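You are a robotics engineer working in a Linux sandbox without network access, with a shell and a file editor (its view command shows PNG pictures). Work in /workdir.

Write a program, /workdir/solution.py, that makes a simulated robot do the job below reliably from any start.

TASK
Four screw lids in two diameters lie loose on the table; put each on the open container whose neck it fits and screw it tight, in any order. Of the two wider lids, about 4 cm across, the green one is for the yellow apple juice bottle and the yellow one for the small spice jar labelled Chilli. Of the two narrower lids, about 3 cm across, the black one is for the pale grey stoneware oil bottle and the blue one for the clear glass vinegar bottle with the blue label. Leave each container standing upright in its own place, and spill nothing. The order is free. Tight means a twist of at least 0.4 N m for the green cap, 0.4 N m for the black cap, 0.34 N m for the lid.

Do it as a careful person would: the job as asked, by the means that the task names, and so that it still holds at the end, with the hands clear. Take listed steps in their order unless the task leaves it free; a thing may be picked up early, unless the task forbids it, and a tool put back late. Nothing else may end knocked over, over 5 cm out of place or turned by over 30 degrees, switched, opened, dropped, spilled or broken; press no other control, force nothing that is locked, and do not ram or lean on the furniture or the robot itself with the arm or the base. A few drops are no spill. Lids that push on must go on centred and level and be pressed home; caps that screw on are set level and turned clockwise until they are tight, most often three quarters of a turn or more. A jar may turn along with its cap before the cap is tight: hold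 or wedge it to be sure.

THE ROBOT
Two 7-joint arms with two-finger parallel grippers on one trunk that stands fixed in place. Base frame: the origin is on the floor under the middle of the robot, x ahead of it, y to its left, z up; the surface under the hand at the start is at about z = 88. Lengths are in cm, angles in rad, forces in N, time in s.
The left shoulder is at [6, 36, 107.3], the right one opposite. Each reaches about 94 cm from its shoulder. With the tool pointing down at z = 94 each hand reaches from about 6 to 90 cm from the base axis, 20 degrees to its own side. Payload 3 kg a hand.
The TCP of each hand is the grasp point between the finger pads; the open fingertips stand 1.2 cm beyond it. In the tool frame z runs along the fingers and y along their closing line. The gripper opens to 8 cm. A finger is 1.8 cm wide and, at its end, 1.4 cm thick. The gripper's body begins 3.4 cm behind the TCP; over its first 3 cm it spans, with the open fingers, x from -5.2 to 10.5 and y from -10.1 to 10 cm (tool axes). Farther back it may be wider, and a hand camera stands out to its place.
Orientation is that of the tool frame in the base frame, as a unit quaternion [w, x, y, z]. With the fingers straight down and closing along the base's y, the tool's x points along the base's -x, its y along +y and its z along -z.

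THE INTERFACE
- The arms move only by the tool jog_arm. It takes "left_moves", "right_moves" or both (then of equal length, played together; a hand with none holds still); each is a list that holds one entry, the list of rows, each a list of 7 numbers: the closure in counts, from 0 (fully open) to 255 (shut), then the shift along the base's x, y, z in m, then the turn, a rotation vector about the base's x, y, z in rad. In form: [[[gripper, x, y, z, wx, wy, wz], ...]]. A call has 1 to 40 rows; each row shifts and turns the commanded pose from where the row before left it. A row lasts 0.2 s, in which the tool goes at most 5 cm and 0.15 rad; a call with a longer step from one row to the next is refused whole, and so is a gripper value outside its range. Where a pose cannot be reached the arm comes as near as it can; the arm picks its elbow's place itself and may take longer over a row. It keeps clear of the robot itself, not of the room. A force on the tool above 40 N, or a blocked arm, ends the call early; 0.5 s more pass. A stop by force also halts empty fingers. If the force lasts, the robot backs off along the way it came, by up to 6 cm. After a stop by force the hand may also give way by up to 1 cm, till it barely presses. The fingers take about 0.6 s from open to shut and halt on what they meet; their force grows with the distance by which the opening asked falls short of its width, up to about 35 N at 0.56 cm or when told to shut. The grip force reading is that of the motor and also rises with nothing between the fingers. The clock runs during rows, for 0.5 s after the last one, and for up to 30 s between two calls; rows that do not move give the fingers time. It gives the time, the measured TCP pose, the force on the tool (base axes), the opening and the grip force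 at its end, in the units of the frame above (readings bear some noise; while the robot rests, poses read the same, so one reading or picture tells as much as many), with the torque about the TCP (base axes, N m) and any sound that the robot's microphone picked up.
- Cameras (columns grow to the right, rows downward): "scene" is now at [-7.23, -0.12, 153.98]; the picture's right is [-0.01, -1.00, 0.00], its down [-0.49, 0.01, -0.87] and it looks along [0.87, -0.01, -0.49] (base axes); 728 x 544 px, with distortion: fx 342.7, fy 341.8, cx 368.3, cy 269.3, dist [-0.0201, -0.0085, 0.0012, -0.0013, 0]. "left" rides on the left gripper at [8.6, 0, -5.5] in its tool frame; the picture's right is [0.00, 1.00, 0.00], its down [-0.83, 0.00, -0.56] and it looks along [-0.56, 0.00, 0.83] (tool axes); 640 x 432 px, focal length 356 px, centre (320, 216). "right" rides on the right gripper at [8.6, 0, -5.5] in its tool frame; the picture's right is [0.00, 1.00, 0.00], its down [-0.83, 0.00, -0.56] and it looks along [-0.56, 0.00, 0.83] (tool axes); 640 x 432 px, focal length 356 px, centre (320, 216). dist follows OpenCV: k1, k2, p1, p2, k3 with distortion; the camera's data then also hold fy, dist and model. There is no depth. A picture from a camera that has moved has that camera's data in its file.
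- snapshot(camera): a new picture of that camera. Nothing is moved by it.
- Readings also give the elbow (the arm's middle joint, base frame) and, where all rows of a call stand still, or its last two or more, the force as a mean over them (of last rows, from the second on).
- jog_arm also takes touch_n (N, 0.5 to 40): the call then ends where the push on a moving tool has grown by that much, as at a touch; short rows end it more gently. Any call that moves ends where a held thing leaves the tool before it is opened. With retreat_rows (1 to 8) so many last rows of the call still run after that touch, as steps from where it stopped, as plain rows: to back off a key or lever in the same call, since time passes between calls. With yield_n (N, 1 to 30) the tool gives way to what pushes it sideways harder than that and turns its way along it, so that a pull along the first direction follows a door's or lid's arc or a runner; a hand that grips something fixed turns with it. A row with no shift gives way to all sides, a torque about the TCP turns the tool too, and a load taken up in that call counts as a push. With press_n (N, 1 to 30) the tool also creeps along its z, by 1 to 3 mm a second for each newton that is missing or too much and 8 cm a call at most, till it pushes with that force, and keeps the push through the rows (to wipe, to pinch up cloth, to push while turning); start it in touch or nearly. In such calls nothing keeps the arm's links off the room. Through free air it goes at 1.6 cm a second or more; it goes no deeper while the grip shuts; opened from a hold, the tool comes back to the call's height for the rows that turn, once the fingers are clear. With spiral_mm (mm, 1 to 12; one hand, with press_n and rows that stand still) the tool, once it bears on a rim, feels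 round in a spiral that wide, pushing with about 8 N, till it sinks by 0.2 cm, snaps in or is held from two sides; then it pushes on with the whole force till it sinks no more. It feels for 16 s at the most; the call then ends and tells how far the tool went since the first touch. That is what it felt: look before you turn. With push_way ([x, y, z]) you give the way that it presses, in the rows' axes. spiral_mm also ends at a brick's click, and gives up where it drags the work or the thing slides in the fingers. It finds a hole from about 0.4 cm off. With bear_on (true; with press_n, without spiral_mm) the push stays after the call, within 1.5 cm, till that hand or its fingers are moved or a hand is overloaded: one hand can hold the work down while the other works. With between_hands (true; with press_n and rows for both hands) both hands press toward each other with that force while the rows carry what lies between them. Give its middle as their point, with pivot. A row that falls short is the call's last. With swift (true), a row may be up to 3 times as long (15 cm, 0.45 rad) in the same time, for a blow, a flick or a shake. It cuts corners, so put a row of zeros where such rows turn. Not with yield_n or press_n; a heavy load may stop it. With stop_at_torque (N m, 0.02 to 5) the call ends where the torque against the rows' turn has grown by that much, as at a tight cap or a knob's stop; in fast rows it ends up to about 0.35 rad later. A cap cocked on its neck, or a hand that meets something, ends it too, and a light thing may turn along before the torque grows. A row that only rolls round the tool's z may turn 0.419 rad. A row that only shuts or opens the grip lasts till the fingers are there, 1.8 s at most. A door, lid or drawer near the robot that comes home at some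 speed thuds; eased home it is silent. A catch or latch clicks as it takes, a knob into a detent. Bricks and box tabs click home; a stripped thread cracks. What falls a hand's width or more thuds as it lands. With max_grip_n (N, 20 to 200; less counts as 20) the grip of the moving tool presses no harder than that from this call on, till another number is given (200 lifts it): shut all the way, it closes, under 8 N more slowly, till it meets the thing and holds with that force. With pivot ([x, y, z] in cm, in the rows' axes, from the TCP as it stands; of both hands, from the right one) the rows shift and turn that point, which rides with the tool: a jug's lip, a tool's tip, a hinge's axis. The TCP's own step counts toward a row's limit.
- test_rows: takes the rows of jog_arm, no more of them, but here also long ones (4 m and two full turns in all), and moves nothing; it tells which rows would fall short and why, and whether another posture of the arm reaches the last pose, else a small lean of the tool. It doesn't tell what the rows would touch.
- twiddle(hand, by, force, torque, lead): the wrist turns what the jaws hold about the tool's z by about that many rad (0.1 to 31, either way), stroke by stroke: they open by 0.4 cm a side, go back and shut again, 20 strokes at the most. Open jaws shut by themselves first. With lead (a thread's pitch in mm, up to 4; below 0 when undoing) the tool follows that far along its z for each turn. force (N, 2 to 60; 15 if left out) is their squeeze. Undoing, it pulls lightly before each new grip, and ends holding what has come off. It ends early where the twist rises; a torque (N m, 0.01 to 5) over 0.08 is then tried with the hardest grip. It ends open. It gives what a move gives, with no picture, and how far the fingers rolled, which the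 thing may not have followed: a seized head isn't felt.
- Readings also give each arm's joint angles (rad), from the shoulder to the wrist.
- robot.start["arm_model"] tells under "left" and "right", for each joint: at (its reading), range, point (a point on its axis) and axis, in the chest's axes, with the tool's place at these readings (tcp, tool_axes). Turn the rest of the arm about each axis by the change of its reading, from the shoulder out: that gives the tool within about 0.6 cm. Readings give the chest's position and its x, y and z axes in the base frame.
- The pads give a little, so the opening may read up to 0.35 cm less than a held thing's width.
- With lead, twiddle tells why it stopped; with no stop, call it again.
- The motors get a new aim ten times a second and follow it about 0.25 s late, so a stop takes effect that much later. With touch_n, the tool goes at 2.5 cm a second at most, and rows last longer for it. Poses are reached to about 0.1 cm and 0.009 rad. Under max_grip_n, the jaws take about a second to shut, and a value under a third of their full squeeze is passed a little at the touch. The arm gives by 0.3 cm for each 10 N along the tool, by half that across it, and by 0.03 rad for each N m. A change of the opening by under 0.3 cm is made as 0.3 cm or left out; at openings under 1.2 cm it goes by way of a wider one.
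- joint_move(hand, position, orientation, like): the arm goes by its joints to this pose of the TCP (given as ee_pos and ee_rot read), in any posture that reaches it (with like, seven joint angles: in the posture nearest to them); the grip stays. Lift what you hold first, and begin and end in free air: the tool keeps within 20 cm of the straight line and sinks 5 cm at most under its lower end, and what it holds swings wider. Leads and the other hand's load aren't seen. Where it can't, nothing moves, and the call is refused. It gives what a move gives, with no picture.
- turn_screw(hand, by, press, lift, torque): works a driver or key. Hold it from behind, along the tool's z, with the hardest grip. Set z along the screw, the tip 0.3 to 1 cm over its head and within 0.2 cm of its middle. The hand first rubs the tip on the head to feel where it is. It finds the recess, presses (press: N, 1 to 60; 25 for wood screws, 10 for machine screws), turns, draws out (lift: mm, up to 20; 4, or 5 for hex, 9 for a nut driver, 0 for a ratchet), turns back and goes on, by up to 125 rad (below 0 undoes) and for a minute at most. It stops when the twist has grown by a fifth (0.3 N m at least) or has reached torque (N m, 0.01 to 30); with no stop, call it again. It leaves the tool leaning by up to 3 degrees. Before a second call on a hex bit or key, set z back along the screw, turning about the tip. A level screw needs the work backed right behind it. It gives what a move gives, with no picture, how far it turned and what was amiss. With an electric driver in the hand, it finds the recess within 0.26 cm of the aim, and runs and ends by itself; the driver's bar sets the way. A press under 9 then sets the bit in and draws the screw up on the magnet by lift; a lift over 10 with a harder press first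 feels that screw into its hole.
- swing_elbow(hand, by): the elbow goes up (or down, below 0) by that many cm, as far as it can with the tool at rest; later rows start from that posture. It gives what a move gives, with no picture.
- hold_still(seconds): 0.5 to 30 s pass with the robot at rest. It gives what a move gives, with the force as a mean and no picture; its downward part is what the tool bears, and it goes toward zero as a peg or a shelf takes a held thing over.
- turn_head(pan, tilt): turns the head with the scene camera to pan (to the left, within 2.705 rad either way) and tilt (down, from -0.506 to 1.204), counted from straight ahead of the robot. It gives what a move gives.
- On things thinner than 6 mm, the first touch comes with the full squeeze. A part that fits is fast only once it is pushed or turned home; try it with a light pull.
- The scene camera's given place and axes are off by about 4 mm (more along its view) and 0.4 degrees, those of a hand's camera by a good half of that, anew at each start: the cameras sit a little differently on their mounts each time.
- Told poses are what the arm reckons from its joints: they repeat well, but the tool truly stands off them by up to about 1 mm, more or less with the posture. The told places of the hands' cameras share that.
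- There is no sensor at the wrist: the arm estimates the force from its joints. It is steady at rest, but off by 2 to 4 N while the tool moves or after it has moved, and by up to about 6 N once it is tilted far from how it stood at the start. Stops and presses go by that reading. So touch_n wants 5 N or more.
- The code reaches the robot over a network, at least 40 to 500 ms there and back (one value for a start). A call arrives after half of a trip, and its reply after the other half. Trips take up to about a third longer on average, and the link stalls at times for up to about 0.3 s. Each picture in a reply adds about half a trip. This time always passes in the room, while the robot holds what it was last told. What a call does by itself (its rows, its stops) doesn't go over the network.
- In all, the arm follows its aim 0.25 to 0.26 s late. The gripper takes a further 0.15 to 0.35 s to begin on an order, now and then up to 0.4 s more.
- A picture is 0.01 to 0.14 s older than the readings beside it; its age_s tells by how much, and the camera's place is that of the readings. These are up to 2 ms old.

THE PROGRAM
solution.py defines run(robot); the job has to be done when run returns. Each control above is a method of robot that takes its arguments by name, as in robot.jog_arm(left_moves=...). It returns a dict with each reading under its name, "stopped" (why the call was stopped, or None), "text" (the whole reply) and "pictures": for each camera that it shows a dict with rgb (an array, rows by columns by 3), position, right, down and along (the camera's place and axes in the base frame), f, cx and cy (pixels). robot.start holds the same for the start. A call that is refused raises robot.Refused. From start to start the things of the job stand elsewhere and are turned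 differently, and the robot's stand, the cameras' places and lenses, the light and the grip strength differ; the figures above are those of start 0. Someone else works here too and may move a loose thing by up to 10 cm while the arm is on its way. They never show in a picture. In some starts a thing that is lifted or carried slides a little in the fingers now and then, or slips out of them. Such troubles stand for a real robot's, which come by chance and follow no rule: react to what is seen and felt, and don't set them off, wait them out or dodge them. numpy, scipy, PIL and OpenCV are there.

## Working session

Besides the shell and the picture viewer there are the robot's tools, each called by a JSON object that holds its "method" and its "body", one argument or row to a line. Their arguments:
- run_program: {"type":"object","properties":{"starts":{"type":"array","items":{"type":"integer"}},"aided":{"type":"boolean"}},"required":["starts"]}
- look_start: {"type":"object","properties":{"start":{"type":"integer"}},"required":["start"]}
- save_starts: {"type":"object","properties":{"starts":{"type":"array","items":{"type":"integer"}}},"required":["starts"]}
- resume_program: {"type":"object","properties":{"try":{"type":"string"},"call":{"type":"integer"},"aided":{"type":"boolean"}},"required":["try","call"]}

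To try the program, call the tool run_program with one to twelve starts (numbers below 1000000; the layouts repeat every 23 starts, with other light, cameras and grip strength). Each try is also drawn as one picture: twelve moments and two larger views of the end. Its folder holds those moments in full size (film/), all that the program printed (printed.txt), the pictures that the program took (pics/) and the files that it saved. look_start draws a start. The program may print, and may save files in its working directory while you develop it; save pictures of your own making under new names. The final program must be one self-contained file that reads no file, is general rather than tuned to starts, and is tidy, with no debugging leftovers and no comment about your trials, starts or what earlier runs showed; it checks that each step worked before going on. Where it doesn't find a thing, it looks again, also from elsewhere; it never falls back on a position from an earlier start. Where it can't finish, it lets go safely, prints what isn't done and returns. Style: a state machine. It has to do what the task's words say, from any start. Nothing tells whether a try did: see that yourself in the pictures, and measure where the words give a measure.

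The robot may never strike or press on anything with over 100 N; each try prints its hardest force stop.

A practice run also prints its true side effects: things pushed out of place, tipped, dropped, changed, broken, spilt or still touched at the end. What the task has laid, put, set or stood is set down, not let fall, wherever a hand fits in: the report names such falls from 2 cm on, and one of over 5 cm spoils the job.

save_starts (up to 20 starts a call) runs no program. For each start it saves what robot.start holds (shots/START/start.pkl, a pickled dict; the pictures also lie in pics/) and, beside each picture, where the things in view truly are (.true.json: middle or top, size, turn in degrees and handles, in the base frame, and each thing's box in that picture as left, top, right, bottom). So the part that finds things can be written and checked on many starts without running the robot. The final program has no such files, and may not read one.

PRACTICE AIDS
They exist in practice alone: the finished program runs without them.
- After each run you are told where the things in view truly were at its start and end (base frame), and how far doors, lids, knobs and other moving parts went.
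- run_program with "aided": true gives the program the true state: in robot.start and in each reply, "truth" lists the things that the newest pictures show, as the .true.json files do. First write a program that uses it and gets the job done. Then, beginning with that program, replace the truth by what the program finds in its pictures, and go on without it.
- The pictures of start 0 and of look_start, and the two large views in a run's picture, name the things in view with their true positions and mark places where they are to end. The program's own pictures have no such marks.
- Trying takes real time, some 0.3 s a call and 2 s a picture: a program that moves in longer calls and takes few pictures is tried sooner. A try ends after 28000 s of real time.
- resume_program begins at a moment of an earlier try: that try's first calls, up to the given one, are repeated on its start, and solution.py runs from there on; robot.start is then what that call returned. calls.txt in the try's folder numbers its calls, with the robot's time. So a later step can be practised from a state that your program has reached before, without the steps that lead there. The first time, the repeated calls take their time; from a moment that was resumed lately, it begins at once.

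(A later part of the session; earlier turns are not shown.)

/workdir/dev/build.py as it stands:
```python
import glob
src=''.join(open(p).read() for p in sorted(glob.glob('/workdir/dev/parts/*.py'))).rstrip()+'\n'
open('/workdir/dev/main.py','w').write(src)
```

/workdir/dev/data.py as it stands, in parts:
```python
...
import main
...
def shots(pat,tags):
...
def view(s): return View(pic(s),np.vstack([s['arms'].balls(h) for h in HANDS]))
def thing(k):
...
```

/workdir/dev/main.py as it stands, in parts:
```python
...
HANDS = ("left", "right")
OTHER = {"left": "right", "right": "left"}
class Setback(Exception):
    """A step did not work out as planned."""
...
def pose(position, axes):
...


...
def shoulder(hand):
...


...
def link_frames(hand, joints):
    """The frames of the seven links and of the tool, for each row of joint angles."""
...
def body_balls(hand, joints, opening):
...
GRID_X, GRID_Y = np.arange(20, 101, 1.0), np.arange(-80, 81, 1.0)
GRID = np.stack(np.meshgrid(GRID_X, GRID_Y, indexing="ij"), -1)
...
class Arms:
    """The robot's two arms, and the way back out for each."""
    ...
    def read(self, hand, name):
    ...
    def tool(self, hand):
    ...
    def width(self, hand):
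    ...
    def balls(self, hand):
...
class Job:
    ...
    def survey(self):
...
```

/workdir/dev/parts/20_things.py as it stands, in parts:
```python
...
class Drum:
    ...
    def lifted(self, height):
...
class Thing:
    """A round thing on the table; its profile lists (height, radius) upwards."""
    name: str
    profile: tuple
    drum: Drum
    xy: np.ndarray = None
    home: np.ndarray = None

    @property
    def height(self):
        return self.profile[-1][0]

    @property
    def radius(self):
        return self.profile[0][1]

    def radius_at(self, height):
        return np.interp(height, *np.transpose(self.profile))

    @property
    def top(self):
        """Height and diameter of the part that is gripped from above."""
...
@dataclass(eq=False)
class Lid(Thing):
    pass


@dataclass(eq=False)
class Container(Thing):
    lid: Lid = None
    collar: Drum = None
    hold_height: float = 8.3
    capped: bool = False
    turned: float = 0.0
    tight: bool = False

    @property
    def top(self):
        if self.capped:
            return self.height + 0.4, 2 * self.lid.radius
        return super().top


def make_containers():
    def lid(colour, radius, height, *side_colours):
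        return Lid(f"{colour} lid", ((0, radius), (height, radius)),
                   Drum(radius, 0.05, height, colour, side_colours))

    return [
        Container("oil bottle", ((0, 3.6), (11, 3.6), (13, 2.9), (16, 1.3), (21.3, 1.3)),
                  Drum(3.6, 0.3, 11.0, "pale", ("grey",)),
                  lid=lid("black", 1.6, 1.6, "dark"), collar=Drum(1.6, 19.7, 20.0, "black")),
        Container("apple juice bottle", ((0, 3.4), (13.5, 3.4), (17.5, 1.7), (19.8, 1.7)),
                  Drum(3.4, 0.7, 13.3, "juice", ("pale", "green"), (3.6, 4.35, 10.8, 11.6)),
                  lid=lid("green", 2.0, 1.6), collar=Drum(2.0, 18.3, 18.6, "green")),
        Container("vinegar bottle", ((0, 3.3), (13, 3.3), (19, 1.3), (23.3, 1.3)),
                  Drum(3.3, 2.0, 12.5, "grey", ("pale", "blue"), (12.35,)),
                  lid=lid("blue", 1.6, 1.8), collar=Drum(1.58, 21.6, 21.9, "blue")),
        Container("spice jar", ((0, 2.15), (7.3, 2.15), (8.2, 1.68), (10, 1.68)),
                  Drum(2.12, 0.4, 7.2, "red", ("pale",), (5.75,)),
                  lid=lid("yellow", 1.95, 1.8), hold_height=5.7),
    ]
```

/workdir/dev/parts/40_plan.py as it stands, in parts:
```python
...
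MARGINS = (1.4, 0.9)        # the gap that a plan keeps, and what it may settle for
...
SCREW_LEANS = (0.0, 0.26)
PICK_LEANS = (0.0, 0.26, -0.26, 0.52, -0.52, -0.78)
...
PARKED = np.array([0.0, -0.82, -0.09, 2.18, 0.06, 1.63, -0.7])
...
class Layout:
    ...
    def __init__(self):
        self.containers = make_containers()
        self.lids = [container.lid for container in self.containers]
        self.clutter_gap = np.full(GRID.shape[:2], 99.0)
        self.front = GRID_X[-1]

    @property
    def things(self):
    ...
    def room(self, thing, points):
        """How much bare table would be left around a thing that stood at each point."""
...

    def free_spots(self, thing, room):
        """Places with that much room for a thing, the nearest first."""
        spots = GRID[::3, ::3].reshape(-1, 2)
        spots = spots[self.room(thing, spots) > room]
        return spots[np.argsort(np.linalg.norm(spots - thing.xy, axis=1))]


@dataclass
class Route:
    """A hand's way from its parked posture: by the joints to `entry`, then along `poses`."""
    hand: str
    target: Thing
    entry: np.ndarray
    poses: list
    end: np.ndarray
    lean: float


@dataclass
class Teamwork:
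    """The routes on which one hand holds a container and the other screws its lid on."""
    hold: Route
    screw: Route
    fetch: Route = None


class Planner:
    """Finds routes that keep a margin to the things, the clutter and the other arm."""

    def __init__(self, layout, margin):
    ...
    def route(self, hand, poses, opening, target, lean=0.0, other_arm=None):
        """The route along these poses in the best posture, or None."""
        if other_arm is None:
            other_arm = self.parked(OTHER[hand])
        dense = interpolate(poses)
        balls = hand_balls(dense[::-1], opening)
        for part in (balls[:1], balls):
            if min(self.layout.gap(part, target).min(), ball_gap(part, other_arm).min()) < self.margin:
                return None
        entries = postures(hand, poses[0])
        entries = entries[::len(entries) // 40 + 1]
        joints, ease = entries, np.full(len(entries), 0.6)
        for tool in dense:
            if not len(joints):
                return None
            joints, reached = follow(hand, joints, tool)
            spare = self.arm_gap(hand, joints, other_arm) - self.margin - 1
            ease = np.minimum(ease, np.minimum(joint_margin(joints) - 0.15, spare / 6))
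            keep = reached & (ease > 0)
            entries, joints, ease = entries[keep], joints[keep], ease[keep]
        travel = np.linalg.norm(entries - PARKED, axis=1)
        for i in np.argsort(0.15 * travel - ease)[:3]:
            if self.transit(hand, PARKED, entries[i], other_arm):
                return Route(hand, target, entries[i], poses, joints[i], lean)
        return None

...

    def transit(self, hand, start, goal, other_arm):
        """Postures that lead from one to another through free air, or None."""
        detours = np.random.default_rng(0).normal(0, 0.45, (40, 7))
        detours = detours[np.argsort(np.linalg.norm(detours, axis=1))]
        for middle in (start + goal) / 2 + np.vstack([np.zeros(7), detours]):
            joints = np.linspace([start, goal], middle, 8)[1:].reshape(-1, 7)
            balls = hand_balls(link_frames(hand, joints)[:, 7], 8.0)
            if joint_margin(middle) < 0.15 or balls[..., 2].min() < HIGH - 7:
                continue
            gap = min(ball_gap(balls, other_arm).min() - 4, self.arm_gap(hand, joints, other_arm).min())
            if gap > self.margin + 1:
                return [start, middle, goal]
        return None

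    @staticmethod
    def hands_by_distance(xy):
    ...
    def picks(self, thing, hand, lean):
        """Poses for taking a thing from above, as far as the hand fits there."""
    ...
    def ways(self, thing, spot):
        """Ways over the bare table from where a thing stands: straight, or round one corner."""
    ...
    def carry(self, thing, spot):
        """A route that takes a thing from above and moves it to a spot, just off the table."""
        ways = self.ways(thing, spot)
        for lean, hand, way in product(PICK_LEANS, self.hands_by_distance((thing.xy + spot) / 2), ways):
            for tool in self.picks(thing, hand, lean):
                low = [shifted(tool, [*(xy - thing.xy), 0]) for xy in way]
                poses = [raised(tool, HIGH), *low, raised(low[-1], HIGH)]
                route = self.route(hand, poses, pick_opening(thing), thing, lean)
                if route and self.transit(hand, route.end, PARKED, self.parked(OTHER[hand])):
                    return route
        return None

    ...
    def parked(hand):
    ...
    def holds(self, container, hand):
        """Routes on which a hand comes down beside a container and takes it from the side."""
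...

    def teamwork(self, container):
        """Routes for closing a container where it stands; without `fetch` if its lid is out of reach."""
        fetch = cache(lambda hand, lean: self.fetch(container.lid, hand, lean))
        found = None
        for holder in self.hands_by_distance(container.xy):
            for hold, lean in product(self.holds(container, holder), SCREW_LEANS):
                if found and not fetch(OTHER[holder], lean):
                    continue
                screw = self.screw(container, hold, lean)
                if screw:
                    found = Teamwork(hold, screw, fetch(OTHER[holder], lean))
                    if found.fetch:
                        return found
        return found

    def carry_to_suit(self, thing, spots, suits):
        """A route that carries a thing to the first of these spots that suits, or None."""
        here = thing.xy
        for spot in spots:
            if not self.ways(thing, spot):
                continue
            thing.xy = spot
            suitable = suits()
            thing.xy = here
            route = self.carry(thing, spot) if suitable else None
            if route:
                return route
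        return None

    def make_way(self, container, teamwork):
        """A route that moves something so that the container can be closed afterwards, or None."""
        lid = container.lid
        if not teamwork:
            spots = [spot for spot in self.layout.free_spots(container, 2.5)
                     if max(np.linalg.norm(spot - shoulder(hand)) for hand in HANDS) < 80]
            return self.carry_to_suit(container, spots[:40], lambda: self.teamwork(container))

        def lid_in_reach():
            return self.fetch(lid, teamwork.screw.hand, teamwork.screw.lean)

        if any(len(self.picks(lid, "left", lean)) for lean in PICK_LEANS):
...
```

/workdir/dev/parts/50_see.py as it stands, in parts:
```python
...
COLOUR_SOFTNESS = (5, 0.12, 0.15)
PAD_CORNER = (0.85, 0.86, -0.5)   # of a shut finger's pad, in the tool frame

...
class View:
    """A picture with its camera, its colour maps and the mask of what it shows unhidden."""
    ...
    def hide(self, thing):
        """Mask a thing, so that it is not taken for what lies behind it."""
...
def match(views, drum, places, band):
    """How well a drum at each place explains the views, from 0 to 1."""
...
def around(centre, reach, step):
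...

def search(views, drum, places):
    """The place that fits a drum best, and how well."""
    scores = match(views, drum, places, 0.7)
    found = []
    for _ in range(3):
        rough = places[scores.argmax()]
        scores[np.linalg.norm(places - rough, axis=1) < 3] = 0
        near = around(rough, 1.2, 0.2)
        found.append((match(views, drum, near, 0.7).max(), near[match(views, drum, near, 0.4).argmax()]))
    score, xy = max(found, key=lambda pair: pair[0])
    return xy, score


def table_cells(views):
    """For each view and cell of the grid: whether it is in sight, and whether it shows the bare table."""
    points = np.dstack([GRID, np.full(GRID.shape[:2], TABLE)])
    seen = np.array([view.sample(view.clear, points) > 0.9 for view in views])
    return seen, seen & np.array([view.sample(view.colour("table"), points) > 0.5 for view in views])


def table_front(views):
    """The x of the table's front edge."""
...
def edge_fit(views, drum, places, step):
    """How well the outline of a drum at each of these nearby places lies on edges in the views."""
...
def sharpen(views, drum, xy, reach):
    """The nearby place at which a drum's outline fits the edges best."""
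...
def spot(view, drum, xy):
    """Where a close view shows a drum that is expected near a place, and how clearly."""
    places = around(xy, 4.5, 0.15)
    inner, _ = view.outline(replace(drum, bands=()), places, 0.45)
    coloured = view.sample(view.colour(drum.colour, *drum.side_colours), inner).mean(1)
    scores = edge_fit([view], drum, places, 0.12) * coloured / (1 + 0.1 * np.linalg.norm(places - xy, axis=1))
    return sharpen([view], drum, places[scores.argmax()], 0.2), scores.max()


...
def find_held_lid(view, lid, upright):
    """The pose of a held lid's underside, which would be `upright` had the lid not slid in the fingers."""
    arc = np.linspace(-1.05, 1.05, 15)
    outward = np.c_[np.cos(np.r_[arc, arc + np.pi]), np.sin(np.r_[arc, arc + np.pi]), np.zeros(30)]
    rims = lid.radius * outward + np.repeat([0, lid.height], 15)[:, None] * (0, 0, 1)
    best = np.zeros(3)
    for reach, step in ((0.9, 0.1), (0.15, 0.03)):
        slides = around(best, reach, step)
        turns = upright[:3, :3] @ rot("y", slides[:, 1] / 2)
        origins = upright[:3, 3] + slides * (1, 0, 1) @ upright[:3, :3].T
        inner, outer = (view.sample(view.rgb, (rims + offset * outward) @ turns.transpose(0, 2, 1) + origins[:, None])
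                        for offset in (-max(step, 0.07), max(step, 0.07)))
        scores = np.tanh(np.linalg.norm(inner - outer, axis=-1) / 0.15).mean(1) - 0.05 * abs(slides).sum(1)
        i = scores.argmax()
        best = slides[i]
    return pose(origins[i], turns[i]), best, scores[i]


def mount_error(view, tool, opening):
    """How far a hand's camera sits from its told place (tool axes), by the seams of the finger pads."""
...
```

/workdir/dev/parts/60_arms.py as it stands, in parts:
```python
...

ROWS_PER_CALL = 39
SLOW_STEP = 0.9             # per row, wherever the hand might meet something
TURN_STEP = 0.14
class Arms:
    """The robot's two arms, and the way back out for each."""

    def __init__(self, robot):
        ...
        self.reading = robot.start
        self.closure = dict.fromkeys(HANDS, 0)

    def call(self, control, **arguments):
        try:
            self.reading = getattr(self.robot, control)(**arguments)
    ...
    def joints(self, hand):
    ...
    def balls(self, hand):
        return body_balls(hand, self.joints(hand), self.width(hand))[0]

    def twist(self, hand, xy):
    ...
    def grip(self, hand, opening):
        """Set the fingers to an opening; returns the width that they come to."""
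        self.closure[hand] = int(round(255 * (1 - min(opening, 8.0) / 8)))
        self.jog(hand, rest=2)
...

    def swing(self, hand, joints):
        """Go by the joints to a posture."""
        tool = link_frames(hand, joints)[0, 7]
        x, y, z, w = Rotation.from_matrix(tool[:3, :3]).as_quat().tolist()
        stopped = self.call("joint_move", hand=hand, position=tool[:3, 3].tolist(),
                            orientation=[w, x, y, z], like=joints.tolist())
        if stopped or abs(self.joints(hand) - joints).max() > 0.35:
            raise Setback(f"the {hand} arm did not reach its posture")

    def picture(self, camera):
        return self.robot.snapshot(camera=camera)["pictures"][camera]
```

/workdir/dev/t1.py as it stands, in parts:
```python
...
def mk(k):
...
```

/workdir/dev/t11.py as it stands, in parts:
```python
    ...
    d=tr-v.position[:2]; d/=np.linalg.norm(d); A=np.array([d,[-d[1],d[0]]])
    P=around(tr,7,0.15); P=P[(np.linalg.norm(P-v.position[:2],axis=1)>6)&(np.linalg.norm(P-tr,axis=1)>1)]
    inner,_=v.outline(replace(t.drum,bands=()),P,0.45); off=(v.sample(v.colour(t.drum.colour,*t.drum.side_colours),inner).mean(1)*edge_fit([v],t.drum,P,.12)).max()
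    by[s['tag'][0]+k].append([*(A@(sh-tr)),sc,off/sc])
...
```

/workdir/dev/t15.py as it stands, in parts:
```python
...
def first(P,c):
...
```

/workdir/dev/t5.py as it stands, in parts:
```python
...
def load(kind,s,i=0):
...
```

```bash
cd /workdir/dev; export OMP_NUM_THREADS=1 OPENBLAS_NUM_THREADS=1; sed -i 's/PAD_CORNER = (0.85, 0.86, -0.5) /PAD_CORNER = (0.9, 0.9, -0.45) /' parts/50_see.py
python3 - <<'E'
p='parts/50_see.py'; s=open(p).read()
s=s.replace("    rims = lid.radius * outward + np.repeat([0, lid.height], 15)[:, None] * (0, 0, 1)\n","    heights, radii = np.repeat(lid.profile, 15, axis=0).T\n    rims = radii[:, None] * outward + heights[:, None] * (0, 0, 1)\n")
s=s.replace("- 0.05 * abs(slides).sum(1)","- abs(slides) @ (0.02, 0.15, 0.15)")
open(p,'w').write(s)
p='parts/20_things.py'; s=open(p).read()
s=s.replace("((0, radius), (height, radius)),","((0, radius), (height, radius - 0.1)),")
s=s.replace("class Lid(Thing):\n    pass\n","class Lid(Thing):\n    @property\n    def top(self):\n        return self.height, 2 * self.radius\n")
open(p,'w').write(s)
E
python3 build.py
cat > cal.py <<'E'
from data import *
_c={}
def cview(s):
    v=view(s); h=s['cam']
    if h!='scene':
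        d=s['path'].rsplit('/',1)[0]
        if (d,h) not in _c:
            s0=next(x for x in shots(d.rsplit('/',1)[1],('',)) if x['cam']==h); _c[d,h]=mount_error(view(s0),s0['arms'].tool(h),s0['arms'].width(h))
        v.position=v.position+s['arms'].tool(h)[:3,:3]@_c[d,h]
    return v
E
python3 t11.py; python3 t17.py '01[23]*'
```

```text
012/4/195 hold:vinegar [0.68 0.13]
capple 1 err [-0.08 -0.09] [0. 0.] score 0.37 ratio 0.82
cblack 1 err [-0.06 -0.07] [0. 0.] score 0.73 ratio 0.22
fblack 8 err [-0.1 -0. ] [0.04 0.04] score 0.63 ratio 0.36
fblue 4 err [-0.17 -0.03] [0.03 0.03] score 0.66 ratio 0.43
fgreen 8 err [-0.04 -0.06] [0.08 0.04] score 0.38 ratio 0.52
fyellow 5 err [-0.05 -0.04] [0.09 0.02] score 0.58 ratio 0.49
happle 6 err [0.11 0.  ] [0.13 0.05] score 0.42 ratio 0.83
hoil 8 err [ 0.14 -0.04] [0.06 0.05] score 0.43 ratio 0.89
hspice 5 err [0.06 0.04] [0.1  0.07] score 0.33 ratio 0.92
hvinegar 4 err [0.29 0.02] [0.24 0.08] score 0.52 ratio 1.0
0.16320942878723144
012/4/31 oil 0.26 neck [-0.1   0.01] lid [ 0.11 -0.04] -0.06 [-0.12 -0.   -0.03] 0.89 0
012/4/105 app 0.26 neck [-0.09  0.03] lid [0.16 0.07] -0.03 [-0.09 -0.   -0.03] 0.85 0
012/4/202 vin 0 neck [-0.16  0.03] lid [0.18 0.06] -0.23 [-0.26 -0.   -0.23] 0.9 1
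012/4/293 spi 0.26 neck [-0.03 -0.  ] lid [0.03 0.05] -0.05 [-0.06 -0.   -0.1 ] 0.89 0
012/8/31 oil 0.26 neck [-0.1  -0.06] lid [0.19 0.06] -0.05 [-0.13 -0.   -0.1 ] 0.97 0
013/1/31 oil 0 neck [-0.02 -0.12] lid [ 0.23 -0.  ] -0.2 [-0.09 -0.   -0.23] 0.81 1
013/1/96 app 0 neck [-0.1   0.04] lid [0.16 0.06] -0.08 [ 0.04 -0.   -0.13] 0.95 0
013/1/159 spi 0.26 neck [0.19 0.01] lid [ 0.21 -0.03] -0.18 [-0.1   0.03 -0.1 ] 0.88 0
013/11/31 oil 0.26 neck [-0.03  0.02] lid [0.21 0.02] -0.07 [-0.11 -0.03 -0.17] 0.83 0
013/13/31 oil 0 neck [ 0.04 -0.02] lid [ 0.11 -0.03] -0.01 [ 0.04 -0.   -0.  ] 0.89 0
013/13/92 app 0 neck [-0.01 -0.06] lid [ 0.15 -0.02] -0.11 [ 0.03 -0.   -0.1 ] 0.93 0
013/13/153 vin 0.26 neck [-0.07 -0.14] lid [ 0.14 -0.08] -0.11 [-0.05 -0.03 -0.14] 0.78 0
013/3/31 vin 0.26 neck [-0.16 -0.04] lid [ 0.27 -0.04] -0.14 [-0.29 -0.   -0.13] 0.94 0
013/3/100 spi 0.26 neck [0.27 0.22] lid [ 0.2  -0.05] -0.12 [-0.03  0.03 -0.13] 0.91 0
013/3/183 oil 0 neck [-0.   -0.09] lid [ 0.02 -0.  ] -0.04 [-0.08 -0.   -0.01] 0.92 1
013/8/31 oil 0.26 neck [-0.07  0.07] lid [-0.07 -0.01] 0.03 [-0.13 -0.   -0.  ] 0.99 0
013/8/91 app 0 neck [-0.03  0.05] lid [0.04 0.07] 0.05 [ 0.07 -0.   -0.  ] 0.92 0
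013/8/163 vin 0 neck [-0.02 -0.05] lid [0.16 0.01] -0.05 [-0.29 -0.   -0.06] 0.95 1
013/8/239 spi 0.26 neck [-0.04 -0.  ] lid [0.08 0.06] -0.04 [-0.04  0.03 -0.  ] 0.88 0
```

```bash
cd /workdir/dev; export OMP_NUM_THREADS=1 OPENBLAS_NUM_THREADS=1; sed -i 's/PAD_CORNER = (0.9, 0.9, -0.45) /PAD_CORNER = (0.88, 0.89, -0.46) /' parts/50_see.py
python3 - <<'E'
p='parts/20_things.py'; s=open(p).read()
s=s.replace('("pale", "blue"), (12.35,))','("pale", "blue"), (0.7, 12.35))')
s=s.replace('''            return self.height + 0.4, 2 * self.lid.radius
        return super().top
''','''            return self.height + 0.4, 2 * self.lid.radius
        return super().top

    @property
    def crown(self):
        """The drum of its lid on the neck."""
        return self.lid.drum.lifted(self.height + 0.4 - self.lid.height)

    @property
    def look(self):
        """The drum by which it is known; a wide lid hides the top of the body."""
        return self.crown if self.capped and self.lid.radius > 0.8 * self.radius else self.drum
''')
open(p,'w').write(s)
E
python3 build.py; python3 t11.py | grep "^h\|/"
cat > t20.py <<'E'
from cal import *
import json,collections,time
L=json.load(open('layouts.json'))
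def sets(pat):
    if pat=='old':
        for k in range(23):
            d=pickle.load(open(f"../runs/{'009' if k<12 else '010'}_start{k}/survey.pkl",'rb'))[0]; a=Arms(R(d['reading'])); B=np.vstack([a.balls(h) for h in HANDS]); vs=[]
            for c,p in d['pics'].items():
                v=View(p,B); vs.append(v)
                if c!='scene': v.position=v.position+a.tool(c)[:3,:3]@mount_error(v,a.tool(c),a.width(c))
            yield str(k),vs,{n:(*xy,88) for n,xy in L[str(k)].items()}
    else:
        S=list(shots(pat,('survey',)))
        for i in range(0,len(S),3):
            k=int(S[i]['id'].split('/')[1])%23; tr={n:(*xy,88) for n,xy in L[str(k)].items()}; tr.update({n:t['centre'] for n,t in S[i+2]['truth'].items()})
            yield S[i]['id'],[cview(s) for s in S[i:i+3]],tr
st=collections.defaultdict(list)
for name,vs,tr in sets(sys.argv[1]):
    cs=make_containers(); front=table_front(vs); places=GRID[(GRID_X>front)&(GRID_X<85)][:,abs(GRID_Y)<65].reshape(-1,2)
    todo=[]
    for c in cs:
        c.capped=tr[c.lid.drum.colour][2]>95; t=np.array(tr[c.name.split()[0]][:2])
        st['crown '+c.name[:3]+str(c.capped)].append([0,0,match(vs,c.crown,around(t,.6,.2),.4).max(),0])
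        todo.append((c,c.look,t))
    todo+=[(c.lid,c.lid.drum,np.array(tr[c.lid.drum.colour][:2])) for c in cs if not c.capped]
    for t,drum,p in todo:
        xy,sc=search(vs,drum,around(p+.4,2,1)); sh=sharpen(vs,drum,xy,0.8); xy2,sc2=search(vs,drum,places[np.linalg.norm(places-p,axis=1)>4])
        st[t.name[:3]+'C'*getattr(t,'capped',False)].append([np.linalg.norm(xy-p),np.linalg.norm(sh-p),sc,sc2])
        if sc<sc2+0.1 or np.linalg.norm(sh-p)>0.8: print(name,t.name,xy-p,sh-p,'%.2f %.2f'%(sc,sc2),xy2)
        t.xy=p
        for v in vs: v.hide(t)
for k,r in sorted(st.items()): r=np.array(r); print(k,len(r),'err',r[:,:2].mean(0),r[:,:2].max(0),'score',np.percentile(r[:,2],[0,20,50,100]),'false',np.percentile(r[:,3],[50,100]))
E
(python3 t20.py old > /tmp/a.txt & python3 t20.py '01[23]*' > /tmp/b.txt; wait); cat /tmp/a.txt; echo; cat /tmp/b.txt
```

```text
012/4/195 hold:vinegar [0.78 0.14]
happle 6 err [0.09 0.01] [0.13 0.06] score 0.43 ratio 0.79
hoil 8 err [ 0.12 -0.04] [0.07 0.05] score 0.43 ratio 0.88
hspice 5 err [0.12 0.05] [0.05 0.07] score 0.33 ratio 0.92
hvinegar 4 err [0.28 0.02] [0.3 0.1] score 0.52 ratio 1.05
2 yellow lid [-0.4  0.4] [-0.73  0.37] 0.69 0.23 [48.6 -6.2]
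8 apple juice bottle [1. 0.] [1.3  0.23] 0.74 0.46 [48.8 47.4]
app 23 err [0.36 0.23] [1.   1.32] score [0.54 0.67 0.75 0.83] false [0.38 0.48]
bla 23 err [0.26 0.23] [0.82 0.62] score [0.7  0.75 0.82 0.94] false [0.37 0.58]
blu 23 err [0.22 0.22] [0.57 0.55] score [0.68 0.76 0.86 0.95] false [0.14 0.18]
crown appFalse 23 err [0. 0.] [0. 0.] score [0.   0.   0.04 0.09] false [0. 0.]
crown oilFalse 23 err [0. 0.] [0. 0.] score [0.09 0.13 0.17 0.3 ] false [0. 0.]
crown spiFalse 23 err [0. 0.] [0. 0.] score [0.   0.   0.   0.12] false [0. 0.]
crown vinFalse 23 err [0. 0.] [0. 0.] score [0.   0.   0.   0.09] false [0. 0.]
gre 23 err [0.17 0.22] [0.4  0.59] score [0.75 0.79 0.85 0.92] false [0.15 0.36]
oil 23 err [0.27 0.27] [0.85 0.67] score [0.73 0.86 0.89 0.91] false [0.49 0.55]
spi 23 err [0.32 0.26] [0.72 0.76] score [0.65 0.7  0.73 0.86] false [0.32 0.35]
vin 23 err [0.37 0.34] [0.89 0.77] score [0.66 0.74 0.79 0.86] false [0.43 0.5 ]
yel 23 err [0.24 0.24] [0.57 0.82] score [0.64 0.78 0.88 0.95] false [0.2  0.29]

013/1/6 oil bottle [ 0.2 -0.2] [0.56 0.63] 0.81 0.46 [62.8  6.6]
013/1/71 oil bottle [ 0.2 -0.2] [0.5  0.72] 0.81 0.49 [62.   7.8]
013/1/134 oil bottle [ 0.2 -0.2] [0.59 0.75] 0.81 0.49 [62.   7.8]
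013/1/220 oil bottle [ 0.2 -0.2] [0.56 0.72] 0.81 0.43 [72.6 37.6]
app 19 err [0.27 0.18] [0.72 0.34] score [0.59 0.65 0.75 0.82] false [0.38 0.42]
appC 13 err [0.35 0.27] [0.57 0.4 ] score [0.59 0.6  0.7  0.79] false [0.36 0.38]
bla 11 err [0.21 0.22] [0.4  0.33] score [0.73 0.75 0.84 0.93] false [0.35 0.57]
blu 22 err [0.17 0.2 ] [0.4  0.34] score [0.68 0.69 0.82 0.94] false [0.12 0.16]
crown appFalse 19 err [0. 0.] [0. 0.] score [0.   0.01 0.04 0.1 ] false [0. 0.]
crown appTrue 13 err [0. 0.] [0. 0.] score [0.51 0.56 0.6  0.71] false [0. 0.]
crown oilFalse 11 err [0. 0.] [0. 0.] score [0.06 0.16 0.17 0.29] false [0. 0.]
crown oilTrue 21 err [0. 0.] [0. 0.] score [0.4  0.41 0.55 0.7 ] false [0. 0.]
crown spiFalse 22 err [0. 0.] [0. 0.] score [0.   0.   0.   0.02] false [0. 0.]
crown spiTrue 10 err [0. 0.] [0. 0.] score [0.5  0.52 0.78 0.88] false [0. 0.]
crown vinFalse 22 err [0. 0.] [0. 0.] score [0.   0.03 0.04 0.08] false [0. 0.]
crown vinTrue 10 err [0. 0.] [0. 0.] score [0.49 0.58 0.65 0.86] false [0. 0.]
gre 19 err [0.19 0.2 ] [0.45 0.38] score [0.75 0.77 0.84 0.92] false [0.15 0.36]
oil 11 err [0.11 0.22] [0.28 0.84] score [0.78 0.84 0.89 0.92] false [0.46 0.56]
oilC 21 err [0.16 0.31] [0.28 0.95] score [0.81 0.81 0.83 0.92] false [0.46 0.56]
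spi 22 err [0.22 0.21] [0.4  0.36] score [0.71 0.73 0.74 0.85] false [0.3  0.41]
spiC 10 err [0.26 0.2 ] [0.28 0.28] score [0.55 0.59 0.83 0.91] false [0.21 0.27]
vin 22 err [0.38 0.35] [1.02 0.46] score [0.73 0.74 0.8  0.88] false [0.42 0.46]
vinC 10 err [0.28 0.28] [0.45 0.4 ] score [0.73 0.74 0.75 0.87] false [0.39 0.48]
yel 22 err [0.21 0.18] [0.57 0.33] score [0.65 0.82 0.87 0.95] false [0.19 0.21]
```

```bash
cd /workdir/dev; export OMP_NUM_THREADS=1 OPENBLAS_NUM_THREADS=1; python3 - <<'E'
p='parts/50_see.py'; s=open(p).read()
s=s.replace("places = around(xy, 4.5, 0.15)","places = around(xy, 4, 0.08)").replace("edge_fit([view], drum, places, 0.12) * coloured","edge_fit([view], drum, places, 0.06) * coloured")
open(p,'w').write(s)
E
sed -i 's/around(tr,7,0.15)/around(tr,5,0.08)/; s/t.drum,P,.12/t.drum,P,.06/; s/axis=1)>1)\]/axis=1)>0.5)]/' t11.py; python3 build.py; python3 t11.py;  sed -i 's/(0.7, 12.35))/(12.35,))/' parts/20_things.py;  python3 build.py; python3 t11.py | grep "vin"
```

```text
capple 1 err [-0.07 -0.09] [0. 0.] score 0.37 ratio 0.84
cblack 1 err [ 0.01 -0.07] [0. 0.] score 0.57 ratio 0.28
fblack 8 err [-0.07 -0.  ] [0.04 0.03] score 0.56 ratio 0.38
fblue 4 err [-0.14 -0.03] [0.04 0.04] score 0.51 ratio 0.61
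fgreen 8 err [-0.01 -0.05] [0.08 0.04] score 0.32 ratio 0.71
fyellow 5 err [-0.01 -0.04] [0.08 0.02] score 0.5 ratio 0.49
happle 6 err [0.09 0.02] [0.13 0.06] score 0.38 ratio 0.77
hoil 8 err [ 0.12 -0.04] [0.06 0.05] score 0.38 ratio 0.78
hspice 5 err [0.1  0.05] [0.09 0.07] score 0.29 ratio 0.94
hvinegar 4 err [ 0.11 -0.02] [0.08 0.07] score 0.44 ratio 1.03
0.34708025455474856
hvinegar 4 err [ 0.11 -0.02] [0.08 0.08] score 0.45 ratio 1.01
```

```bash
cd /workdir/dev; export OMP_NUM_THREADS=1 OPENBLAS_NUM_THREADS=1; python3 - <<'E'
p='parts/50_see.py'; s=open(p).read()
a=s.index('def search('); b=s.index('def table_cells')
s=s[:a]+'''def search(views, drum, places, expected=None):
    """The place that fits a drum best, and how well; the expected place is preferred."""
    scores = match(views, drum, places, 0.7)
    candidates = [] if expected is None else [(expected, 1.3)]
    for _ in range(3):
        candidates.append((places[scores.argmax()], 1.0))
        scores[np.linalg.norm(places - places[scores.argmax()], axis=1) < 3] = 0
    found = []
    for rough, weight in candidates:
        near = around(rough, 1.2, 0.2)
        found.append((near[match(views, drum, near, 0.4).argmax()], weight * match(views, drum, near, 0.7).max()))
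    return max(found, key=lambda pair: pair[1])


'''+s[b:]
s=s.replace("    return pose(origins[i], turns[i]), best, scores[i]\n","    return pose(origins[i], turns[i])\n")
open(p,'w').write(s)

p='parts/20_things.py'; s=open(p).read()
s=s.replace('''    xy: np.ndarray = None
    home: np.ndarray = None

''','''    xy: np.ndarray = None
    home: np.ndarray = None

    @property
    def look(self):
        return self.drum

''')
s=s.replace("    tight: bool = False\n","    tight: bool = False\n    failures: int = 0\n")
open(p,'w').write(s)

p='parts/60_arms.py'; s=open(p).read()
s=s.replace('''        self.closure = dict.fromkeys(HANDS, 0)
''','''        self.closure = dict.fromkeys(HANDS, 0)
        self.mount_errors = {hand: mount_error(View(robot.start["pictures"][hand], self.balls(hand)),
                                               self.tool(hand), self.width(hand)) for hand in HANDS}
''')
s=s.replace('''    """The robot's two arms, and the way back out for each."""''','''    """The robot's two arms and its cameras."""''')
s=s.replace('''        return body_balls(hand, self.joints(hand), self.width(hand))[0]
''','''        """The shape of an arm, with the lid or neck that its shut fingers may hold."""
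        balls = body_balls(hand, self.joints(hand), self.width(hand))[0]
        return np.vstack([balls, (*self.tool(hand)[:3, 3], 2.3)]) if self.closure[hand] == SHUT else balls
''')
s=s.replace("round(255 * (1","round(SHUT * (1").replace("ROWS_PER_CALL = 39\n","SHUT = 255\nROWS_PER_CALL = 39\n")
a=s.index('    def swing(')
s=s[:a]+'''    def swing(self, hand, joints):
        """Go by the joints to a posture; returns whether the robot found a way there."""
        if abs(self.joints(hand) - joints).max() < 0.12:
            return True
        tool = link_frames(hand, joints)[0, 7]
        x, y, z, w = Rotation.from_matrix(tool[:3, :3]).as_quat().tolist()
        try:
            self.reading = self.robot.joint_move(hand=hand, position=tool[:3, 3].tolist(),
                                                 orientation=[w, x, y, z], like=joints.tolist())
        except self.robot.Refused:
            return False
        if self.reading["stopped"]:
            raise Setback(f"the {hand} arm was stopped: {self.reading['stopped']}")
        return abs(self.joints(hand) - joints).max() < 0.35

    def view(self, camera):
        picture = self.robot.snapshot(camera=camera)["pictures"][camera]
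        view = View(picture, np.vstack([self.balls(hand) for hand in HANDS]))
        if camera in HANDS:
            view.position += self.tool(camera)[:3, :3] @ self.mount_errors[camera]
        return view


'''
open(p,'w').write(s)

p='parts/40_plan.py'; s=open(p).read()
s=s.replace('''        self.front = GRID_X[-1]
''','''        self.front = GRID_X[-1]
        self.shunned = []       # routes on which something went wrong
''')
s=s.replace('''    def free_spots(self, thing, room):
        """Places with that much room for a thing, the nearest first."""
        spots = GRID[::3, ::3].reshape(-1, 2)
        spots = spots[self.room(thing, spots) > room]
        return spots[np.argsort(np.linalg.norm(spots - thing.xy, axis=1))]
''','''    def free_spots(self, thing, room):
        """Places with that much room for a thing: the nearest first, the farther ones thinned out."""
        spots = GRID[::3, ::3].reshape(-1, 2)
        spots = spots[self.room(thing, spots) > room]
        spots = spots[np.argsort(np.linalg.norm(spots - thing.xy, axis=1))]
        return [*spots[:40], *spots[40:160:3]]

    def shuns(self, hand, poses):
        return any(route.hand == hand and np.allclose(route.poses[1][:3], poses[1][:3], atol=(0.1, 0.1, 0.1, 1))
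                   for route in self.shunned)
''')
s=s.replace('''    end: np.ndarray
    lean: float
''','''    end: np.ndarray
    opening: float
    lean: float
''')
s=s.replace("Route(hand, target, entries[i], poses, joints[i], lean)","Route(hand, target, entries[i], poses, joints[i], opening, lean)")
s=s.replace('''        if other_arm is None:
            other_arm''','''        if self.layout.shuns(hand, poses):
            return None
        if other_arm is None:
            other_arm''')
s=s.replace("            if self.transit(hand, PARKED, entries[i], other_arm):","            if self.passable(hand, entries[i], other_arm):")
s=s.replace("self.transit(hand, route.end, PARKED, self.parked(OTHER[hand]))","self.passable(hand, route.end, self.parked(OTHER[hand]))")
s=s.replace('''    def transit(self, hand, start, goal, other_arm):
        """Postures that lead from one to another through free air, or None."""''','''    def waypoints(self, hand, start, goal, other_arm):
        """Postures by way of which an arm can swing from one to another through free air."""''')
s=s.replace('''                return [start, middle, goal]
        return None
''','''                yield middle

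    def passable(self, hand, joints, other_arm):
        return next(self.waypoints(hand, PARKED, joints, other_arm), None) is not None
''')
s=s.replace('''    screw: Route
    fetch: Route = None
''','''    screw: Route
    fetch: Route = None

    @property
    def complete(self):
        return self.fetch is not None or self.hold.target.capped
''')
a=s.index('    def teamwork(')
s=s[:a]+'''    def teamwork(self, container):
        """Routes for closing a container where it stands; not complete if its lid is out of reach."""
        fetch = cache(lambda hand, lean: None if container.capped else self.fetch(container.lid, hand, lean))
        found = None
        for holder in self.hands_by_distance(container.xy):
            for hold, lean in product(self.holds(container, holder), SCREW_LEANS):
                if found and not fetch(OTHER[holder], lean):
                    continue
                screw = self.screw(container, hold, lean)
                if screw:
                    found = Teamwork(hold, screw, fetch(OTHER[holder], lean))
                    if found.complete:
                        return found
        return found

    def put_down(self, lid, near, hand, lean):
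        """A route to a free spot for the lid in a hand, or None."""
        lid.xy, route = near, None
        for lid.xy in self.layout.free_spots(lid, 3.5):
            route = self.fetch(lid, hand, lean)
            if route:
                break
        lid.xy = None
        return route

    def carry_to_suit(self, thing, spots, suits):
        """A route that carries a thing to the first of these spots that suits, or None."""
        here = thing.xy
        if not any(len(self.picks(thing, "left", lean)) for lean in PICK_LEANS):
            return None
        for spot in spots:
            if not self.ways(thing, spot):
                continue
            thing.xy = spot
            suitable = suits()
            thing.xy = here
            route = self.carry(thing, spot) if suitable else None
            if route:
                return route
        return None

    def make_way(self, container, teamwork):
        """A route that moves a container, or else its lid, to where the hands can work on it, or None."""
        if teamwork:
            return self.carry_to_suit(container.lid, self.layout.free_spots(container.lid, 3.5),
                                      lambda: self.fetch(container.lid, teamwork.screw.hand, teamwork.screw.lean))
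        spots = [spot for spot in self.layout.free_spots(container, 2.5)
                 if max(np.linalg.norm(spot - shoulder(hand)) for hand in HANDS) < 80]
        return self.carry_to_suit(container, spots, lambda: self.teamwork(container))

    def clear_around(self, container, teamwork):
        """A route that moves the nearest container away from what cannot be reached, or None."""
        hemmed_in = container.lid if teamwork else container
        others = [other for other in self.layout.containers if other.xy is not None and other is not hemmed_in]
        for blocker in sorted(others, key=lambda other: np.linalg.norm(other.xy - hemmed_in.xy))[:2]:
            least = np.linalg.norm(blocker.xy - hemmed_in.xy) + 4
            spots = [spot for spot in self.layout.free_spots(blocker, 2.5)
                     if np.linalg.norm(spot - hemmed_in.xy) > least]
            route = self.carry_to_suit(blocker, spots[:20], lambda: True) if least < 24 else None
            if route:
                return route
        return None


def first_plan(layout, plan):
    """What a planner gives with the widest margin that allows it, or None."""
    return next(filter(None, (plan(Planner(layout, margin)) for margin in MARGINS)), None)


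def next_step(layout, containers):
    """One of these containers with the teamwork that closes it or a route that makes way for that."""
    options = []
    for margin, container in product(MARGINS, containers):
        planner = Planner(layout, margin)
        teamwork = planner.teamwork(container)
        if teamwork and teamwork.complete:
            return container, teamwork
        options.append((planner, container, teamwork))
    options.sort(key=lambda option: option[2] is None)
    for remedy, (planner, container, teamwork) in product((Planner.make_way, Planner.clear_around), options):
        route = remedy(planner, container, teamwork)
        if route:
            return container, route
    return None, None


'''
open(p,'w').write(s)
E
python3 build.py
cat > t8.py <<'E'
from t1 import *
policy=sys.argv[1]; seed=int(sys.argv[2]); tot=0; fails=0
for k in map(int,sys.argv[3:]):
    lay=mk(k); log=[]; t0=time.time(); rng=np.random.default_rng(seed*100+k)
    for t in lay.things: t.true=t.xy.copy()
    def look():
        for t in lay.things: t.xy=t.true+(rng.normal(0,0.2,2) if seed else 0)
    last=None
    for it in range(30):
        look()
        todo=[c for c in lay.containers if not c.capped]
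        away=[c for c in lay.containers if np.linalg.norm(c.true-c.home)>0.1]
        def back(cs):
            for c in cs:
                r=first_plan(lay,lambda P:P.carry(c,c.home))
                if r: c.true=c.home.copy(); log.append('back'); return True
        if policy=='soon' and last=='close' and back([c for c in away if c.capped]): continue
        c,st=next_step(lay,todo)
        if isinstance(st,Teamwork):
            c.capped=True; c.lid.xy=None; log.append(f'{c.name[:3].upper()}:{st.hold.hand[0]}'); last='close'
        elif st:
            th=st.target; new=st.poses[-1][:2,3]; log.append(f"{th.name[:3]}{(new-th.xy).round().astype(int).tolist()}".replace(' ','')); th.true=new; last='carry'; tot+=1
        elif back(away): pass
        else:
            if todo or away: log.append('FAIL'); fails+=1
            break
    else: log.append('FAIL loop'); fails+=1
    if len(log)>4: print(k,'%.0fs'%(time.time()-t0),' '.join(log),flush=True)
print(policy,'carries',tot,'fails',fails)
E
(python3 t8.py soon 0 $(seq 0 22) > /tmp/a.txt &  python3 t8.py end 0 $(seq 0 22) > /tmp/b.txt; wait); cat /tmp/a.txt; tail -1 /tmp/b.txt; grep FAIL /tmp/b.txt
```

```text
0 4s OIL:l APP:r spi[1,5] SPI:l back vin[-6,18] blu[-2,0] VIN:r back
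1 4s OIL:l APP:r SPI:r blu[0,-2] VIN:l
2 2s OIL:l APP:l SPI:r vin[-4,36] VIN:r back
3 7s VIN:l SPI:r bla[-3,0] OIL:l app[-8,-27] APP:l back
5 8s VIN:l oil[8,-3] APP:r OIL:r back spi[0,-8] SPI:l back
6 6s APP:l VIN:l oil[1,6] OIL:l back spi[-4,-1] SPI:r back
7 2s APP:l VIN:r oil[0,12] OIL:l back spi[1,-6] SPI:r back
9 8s VIN:l oil[2,-3] OIL:l back spi[4,-6] SPI:r back app[1,-8] APP:r back
10 3s OIL:l APP:r SPI:r vin[-1,7] VIN:r back
14 14s VIN:l spi[3,-1] SPI:r back spi[3,-4] oil[10,1] OIL:l back back oil[-2,-5] APP:r back
16 7s VIN:l app[13,-31] APP:r back spi[-1,-3] SPI:r back spi[-1,9] OIL:r back
18 11s OIL:l APP:r blu[-3,-2] VIN:r spi[0,-17] SPI:r back
20 4s OIL:l VIN:l SPI:r app[-5,-8] APP:r back
21 4s OIL:r APP:r VIN:r spi[-3,6] SPI:r back
22 3s OIL:l APP:r VIN:l spi[2,5] SPI:l back
soon carries 29 fails 0
end carries 25 fails 0
```

```bash
cd /workdir/dev; export OMP_NUM_THREADS=1 OPENBLAS_NUM_THREADS=1; (for s in 1 2 3; do python3 t8.py soon $s $(seq 0 22); done > /tmp/a.txt &  for s in 1 2 3; do python3 t8.py end $s $(seq 0 22); done > /tmp/b.txt; wait); grep -h "FAIL\|carries" /tmp/a.txt /tmp/b.txt; sort -k2 -n -r /tmp/b.txt | head -3
```

```text
soon carries 29 fails 0
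soon carries 29 fails 0
soon carries 26 fails 0
end carries 32 fails 0
end carries 24 fails 0
end carries 24 fails 0
2 20s OIL:l APP:l SPI:r vin[-12,9] vin[0,-6] VIN:l back
16 13s VIN:l app[10,-34] APP:r spi[-1,15] SPI:r oil[2,-1] bla[-3,-7] OIL:l back back back
16 13s VIN:l SPI:r app[10,-34] APP:r spi[-1,9] oil[0,2] app[3,-3] bla[0,-5] oil[0,0] oil[0,0] OIL:l back back back
```

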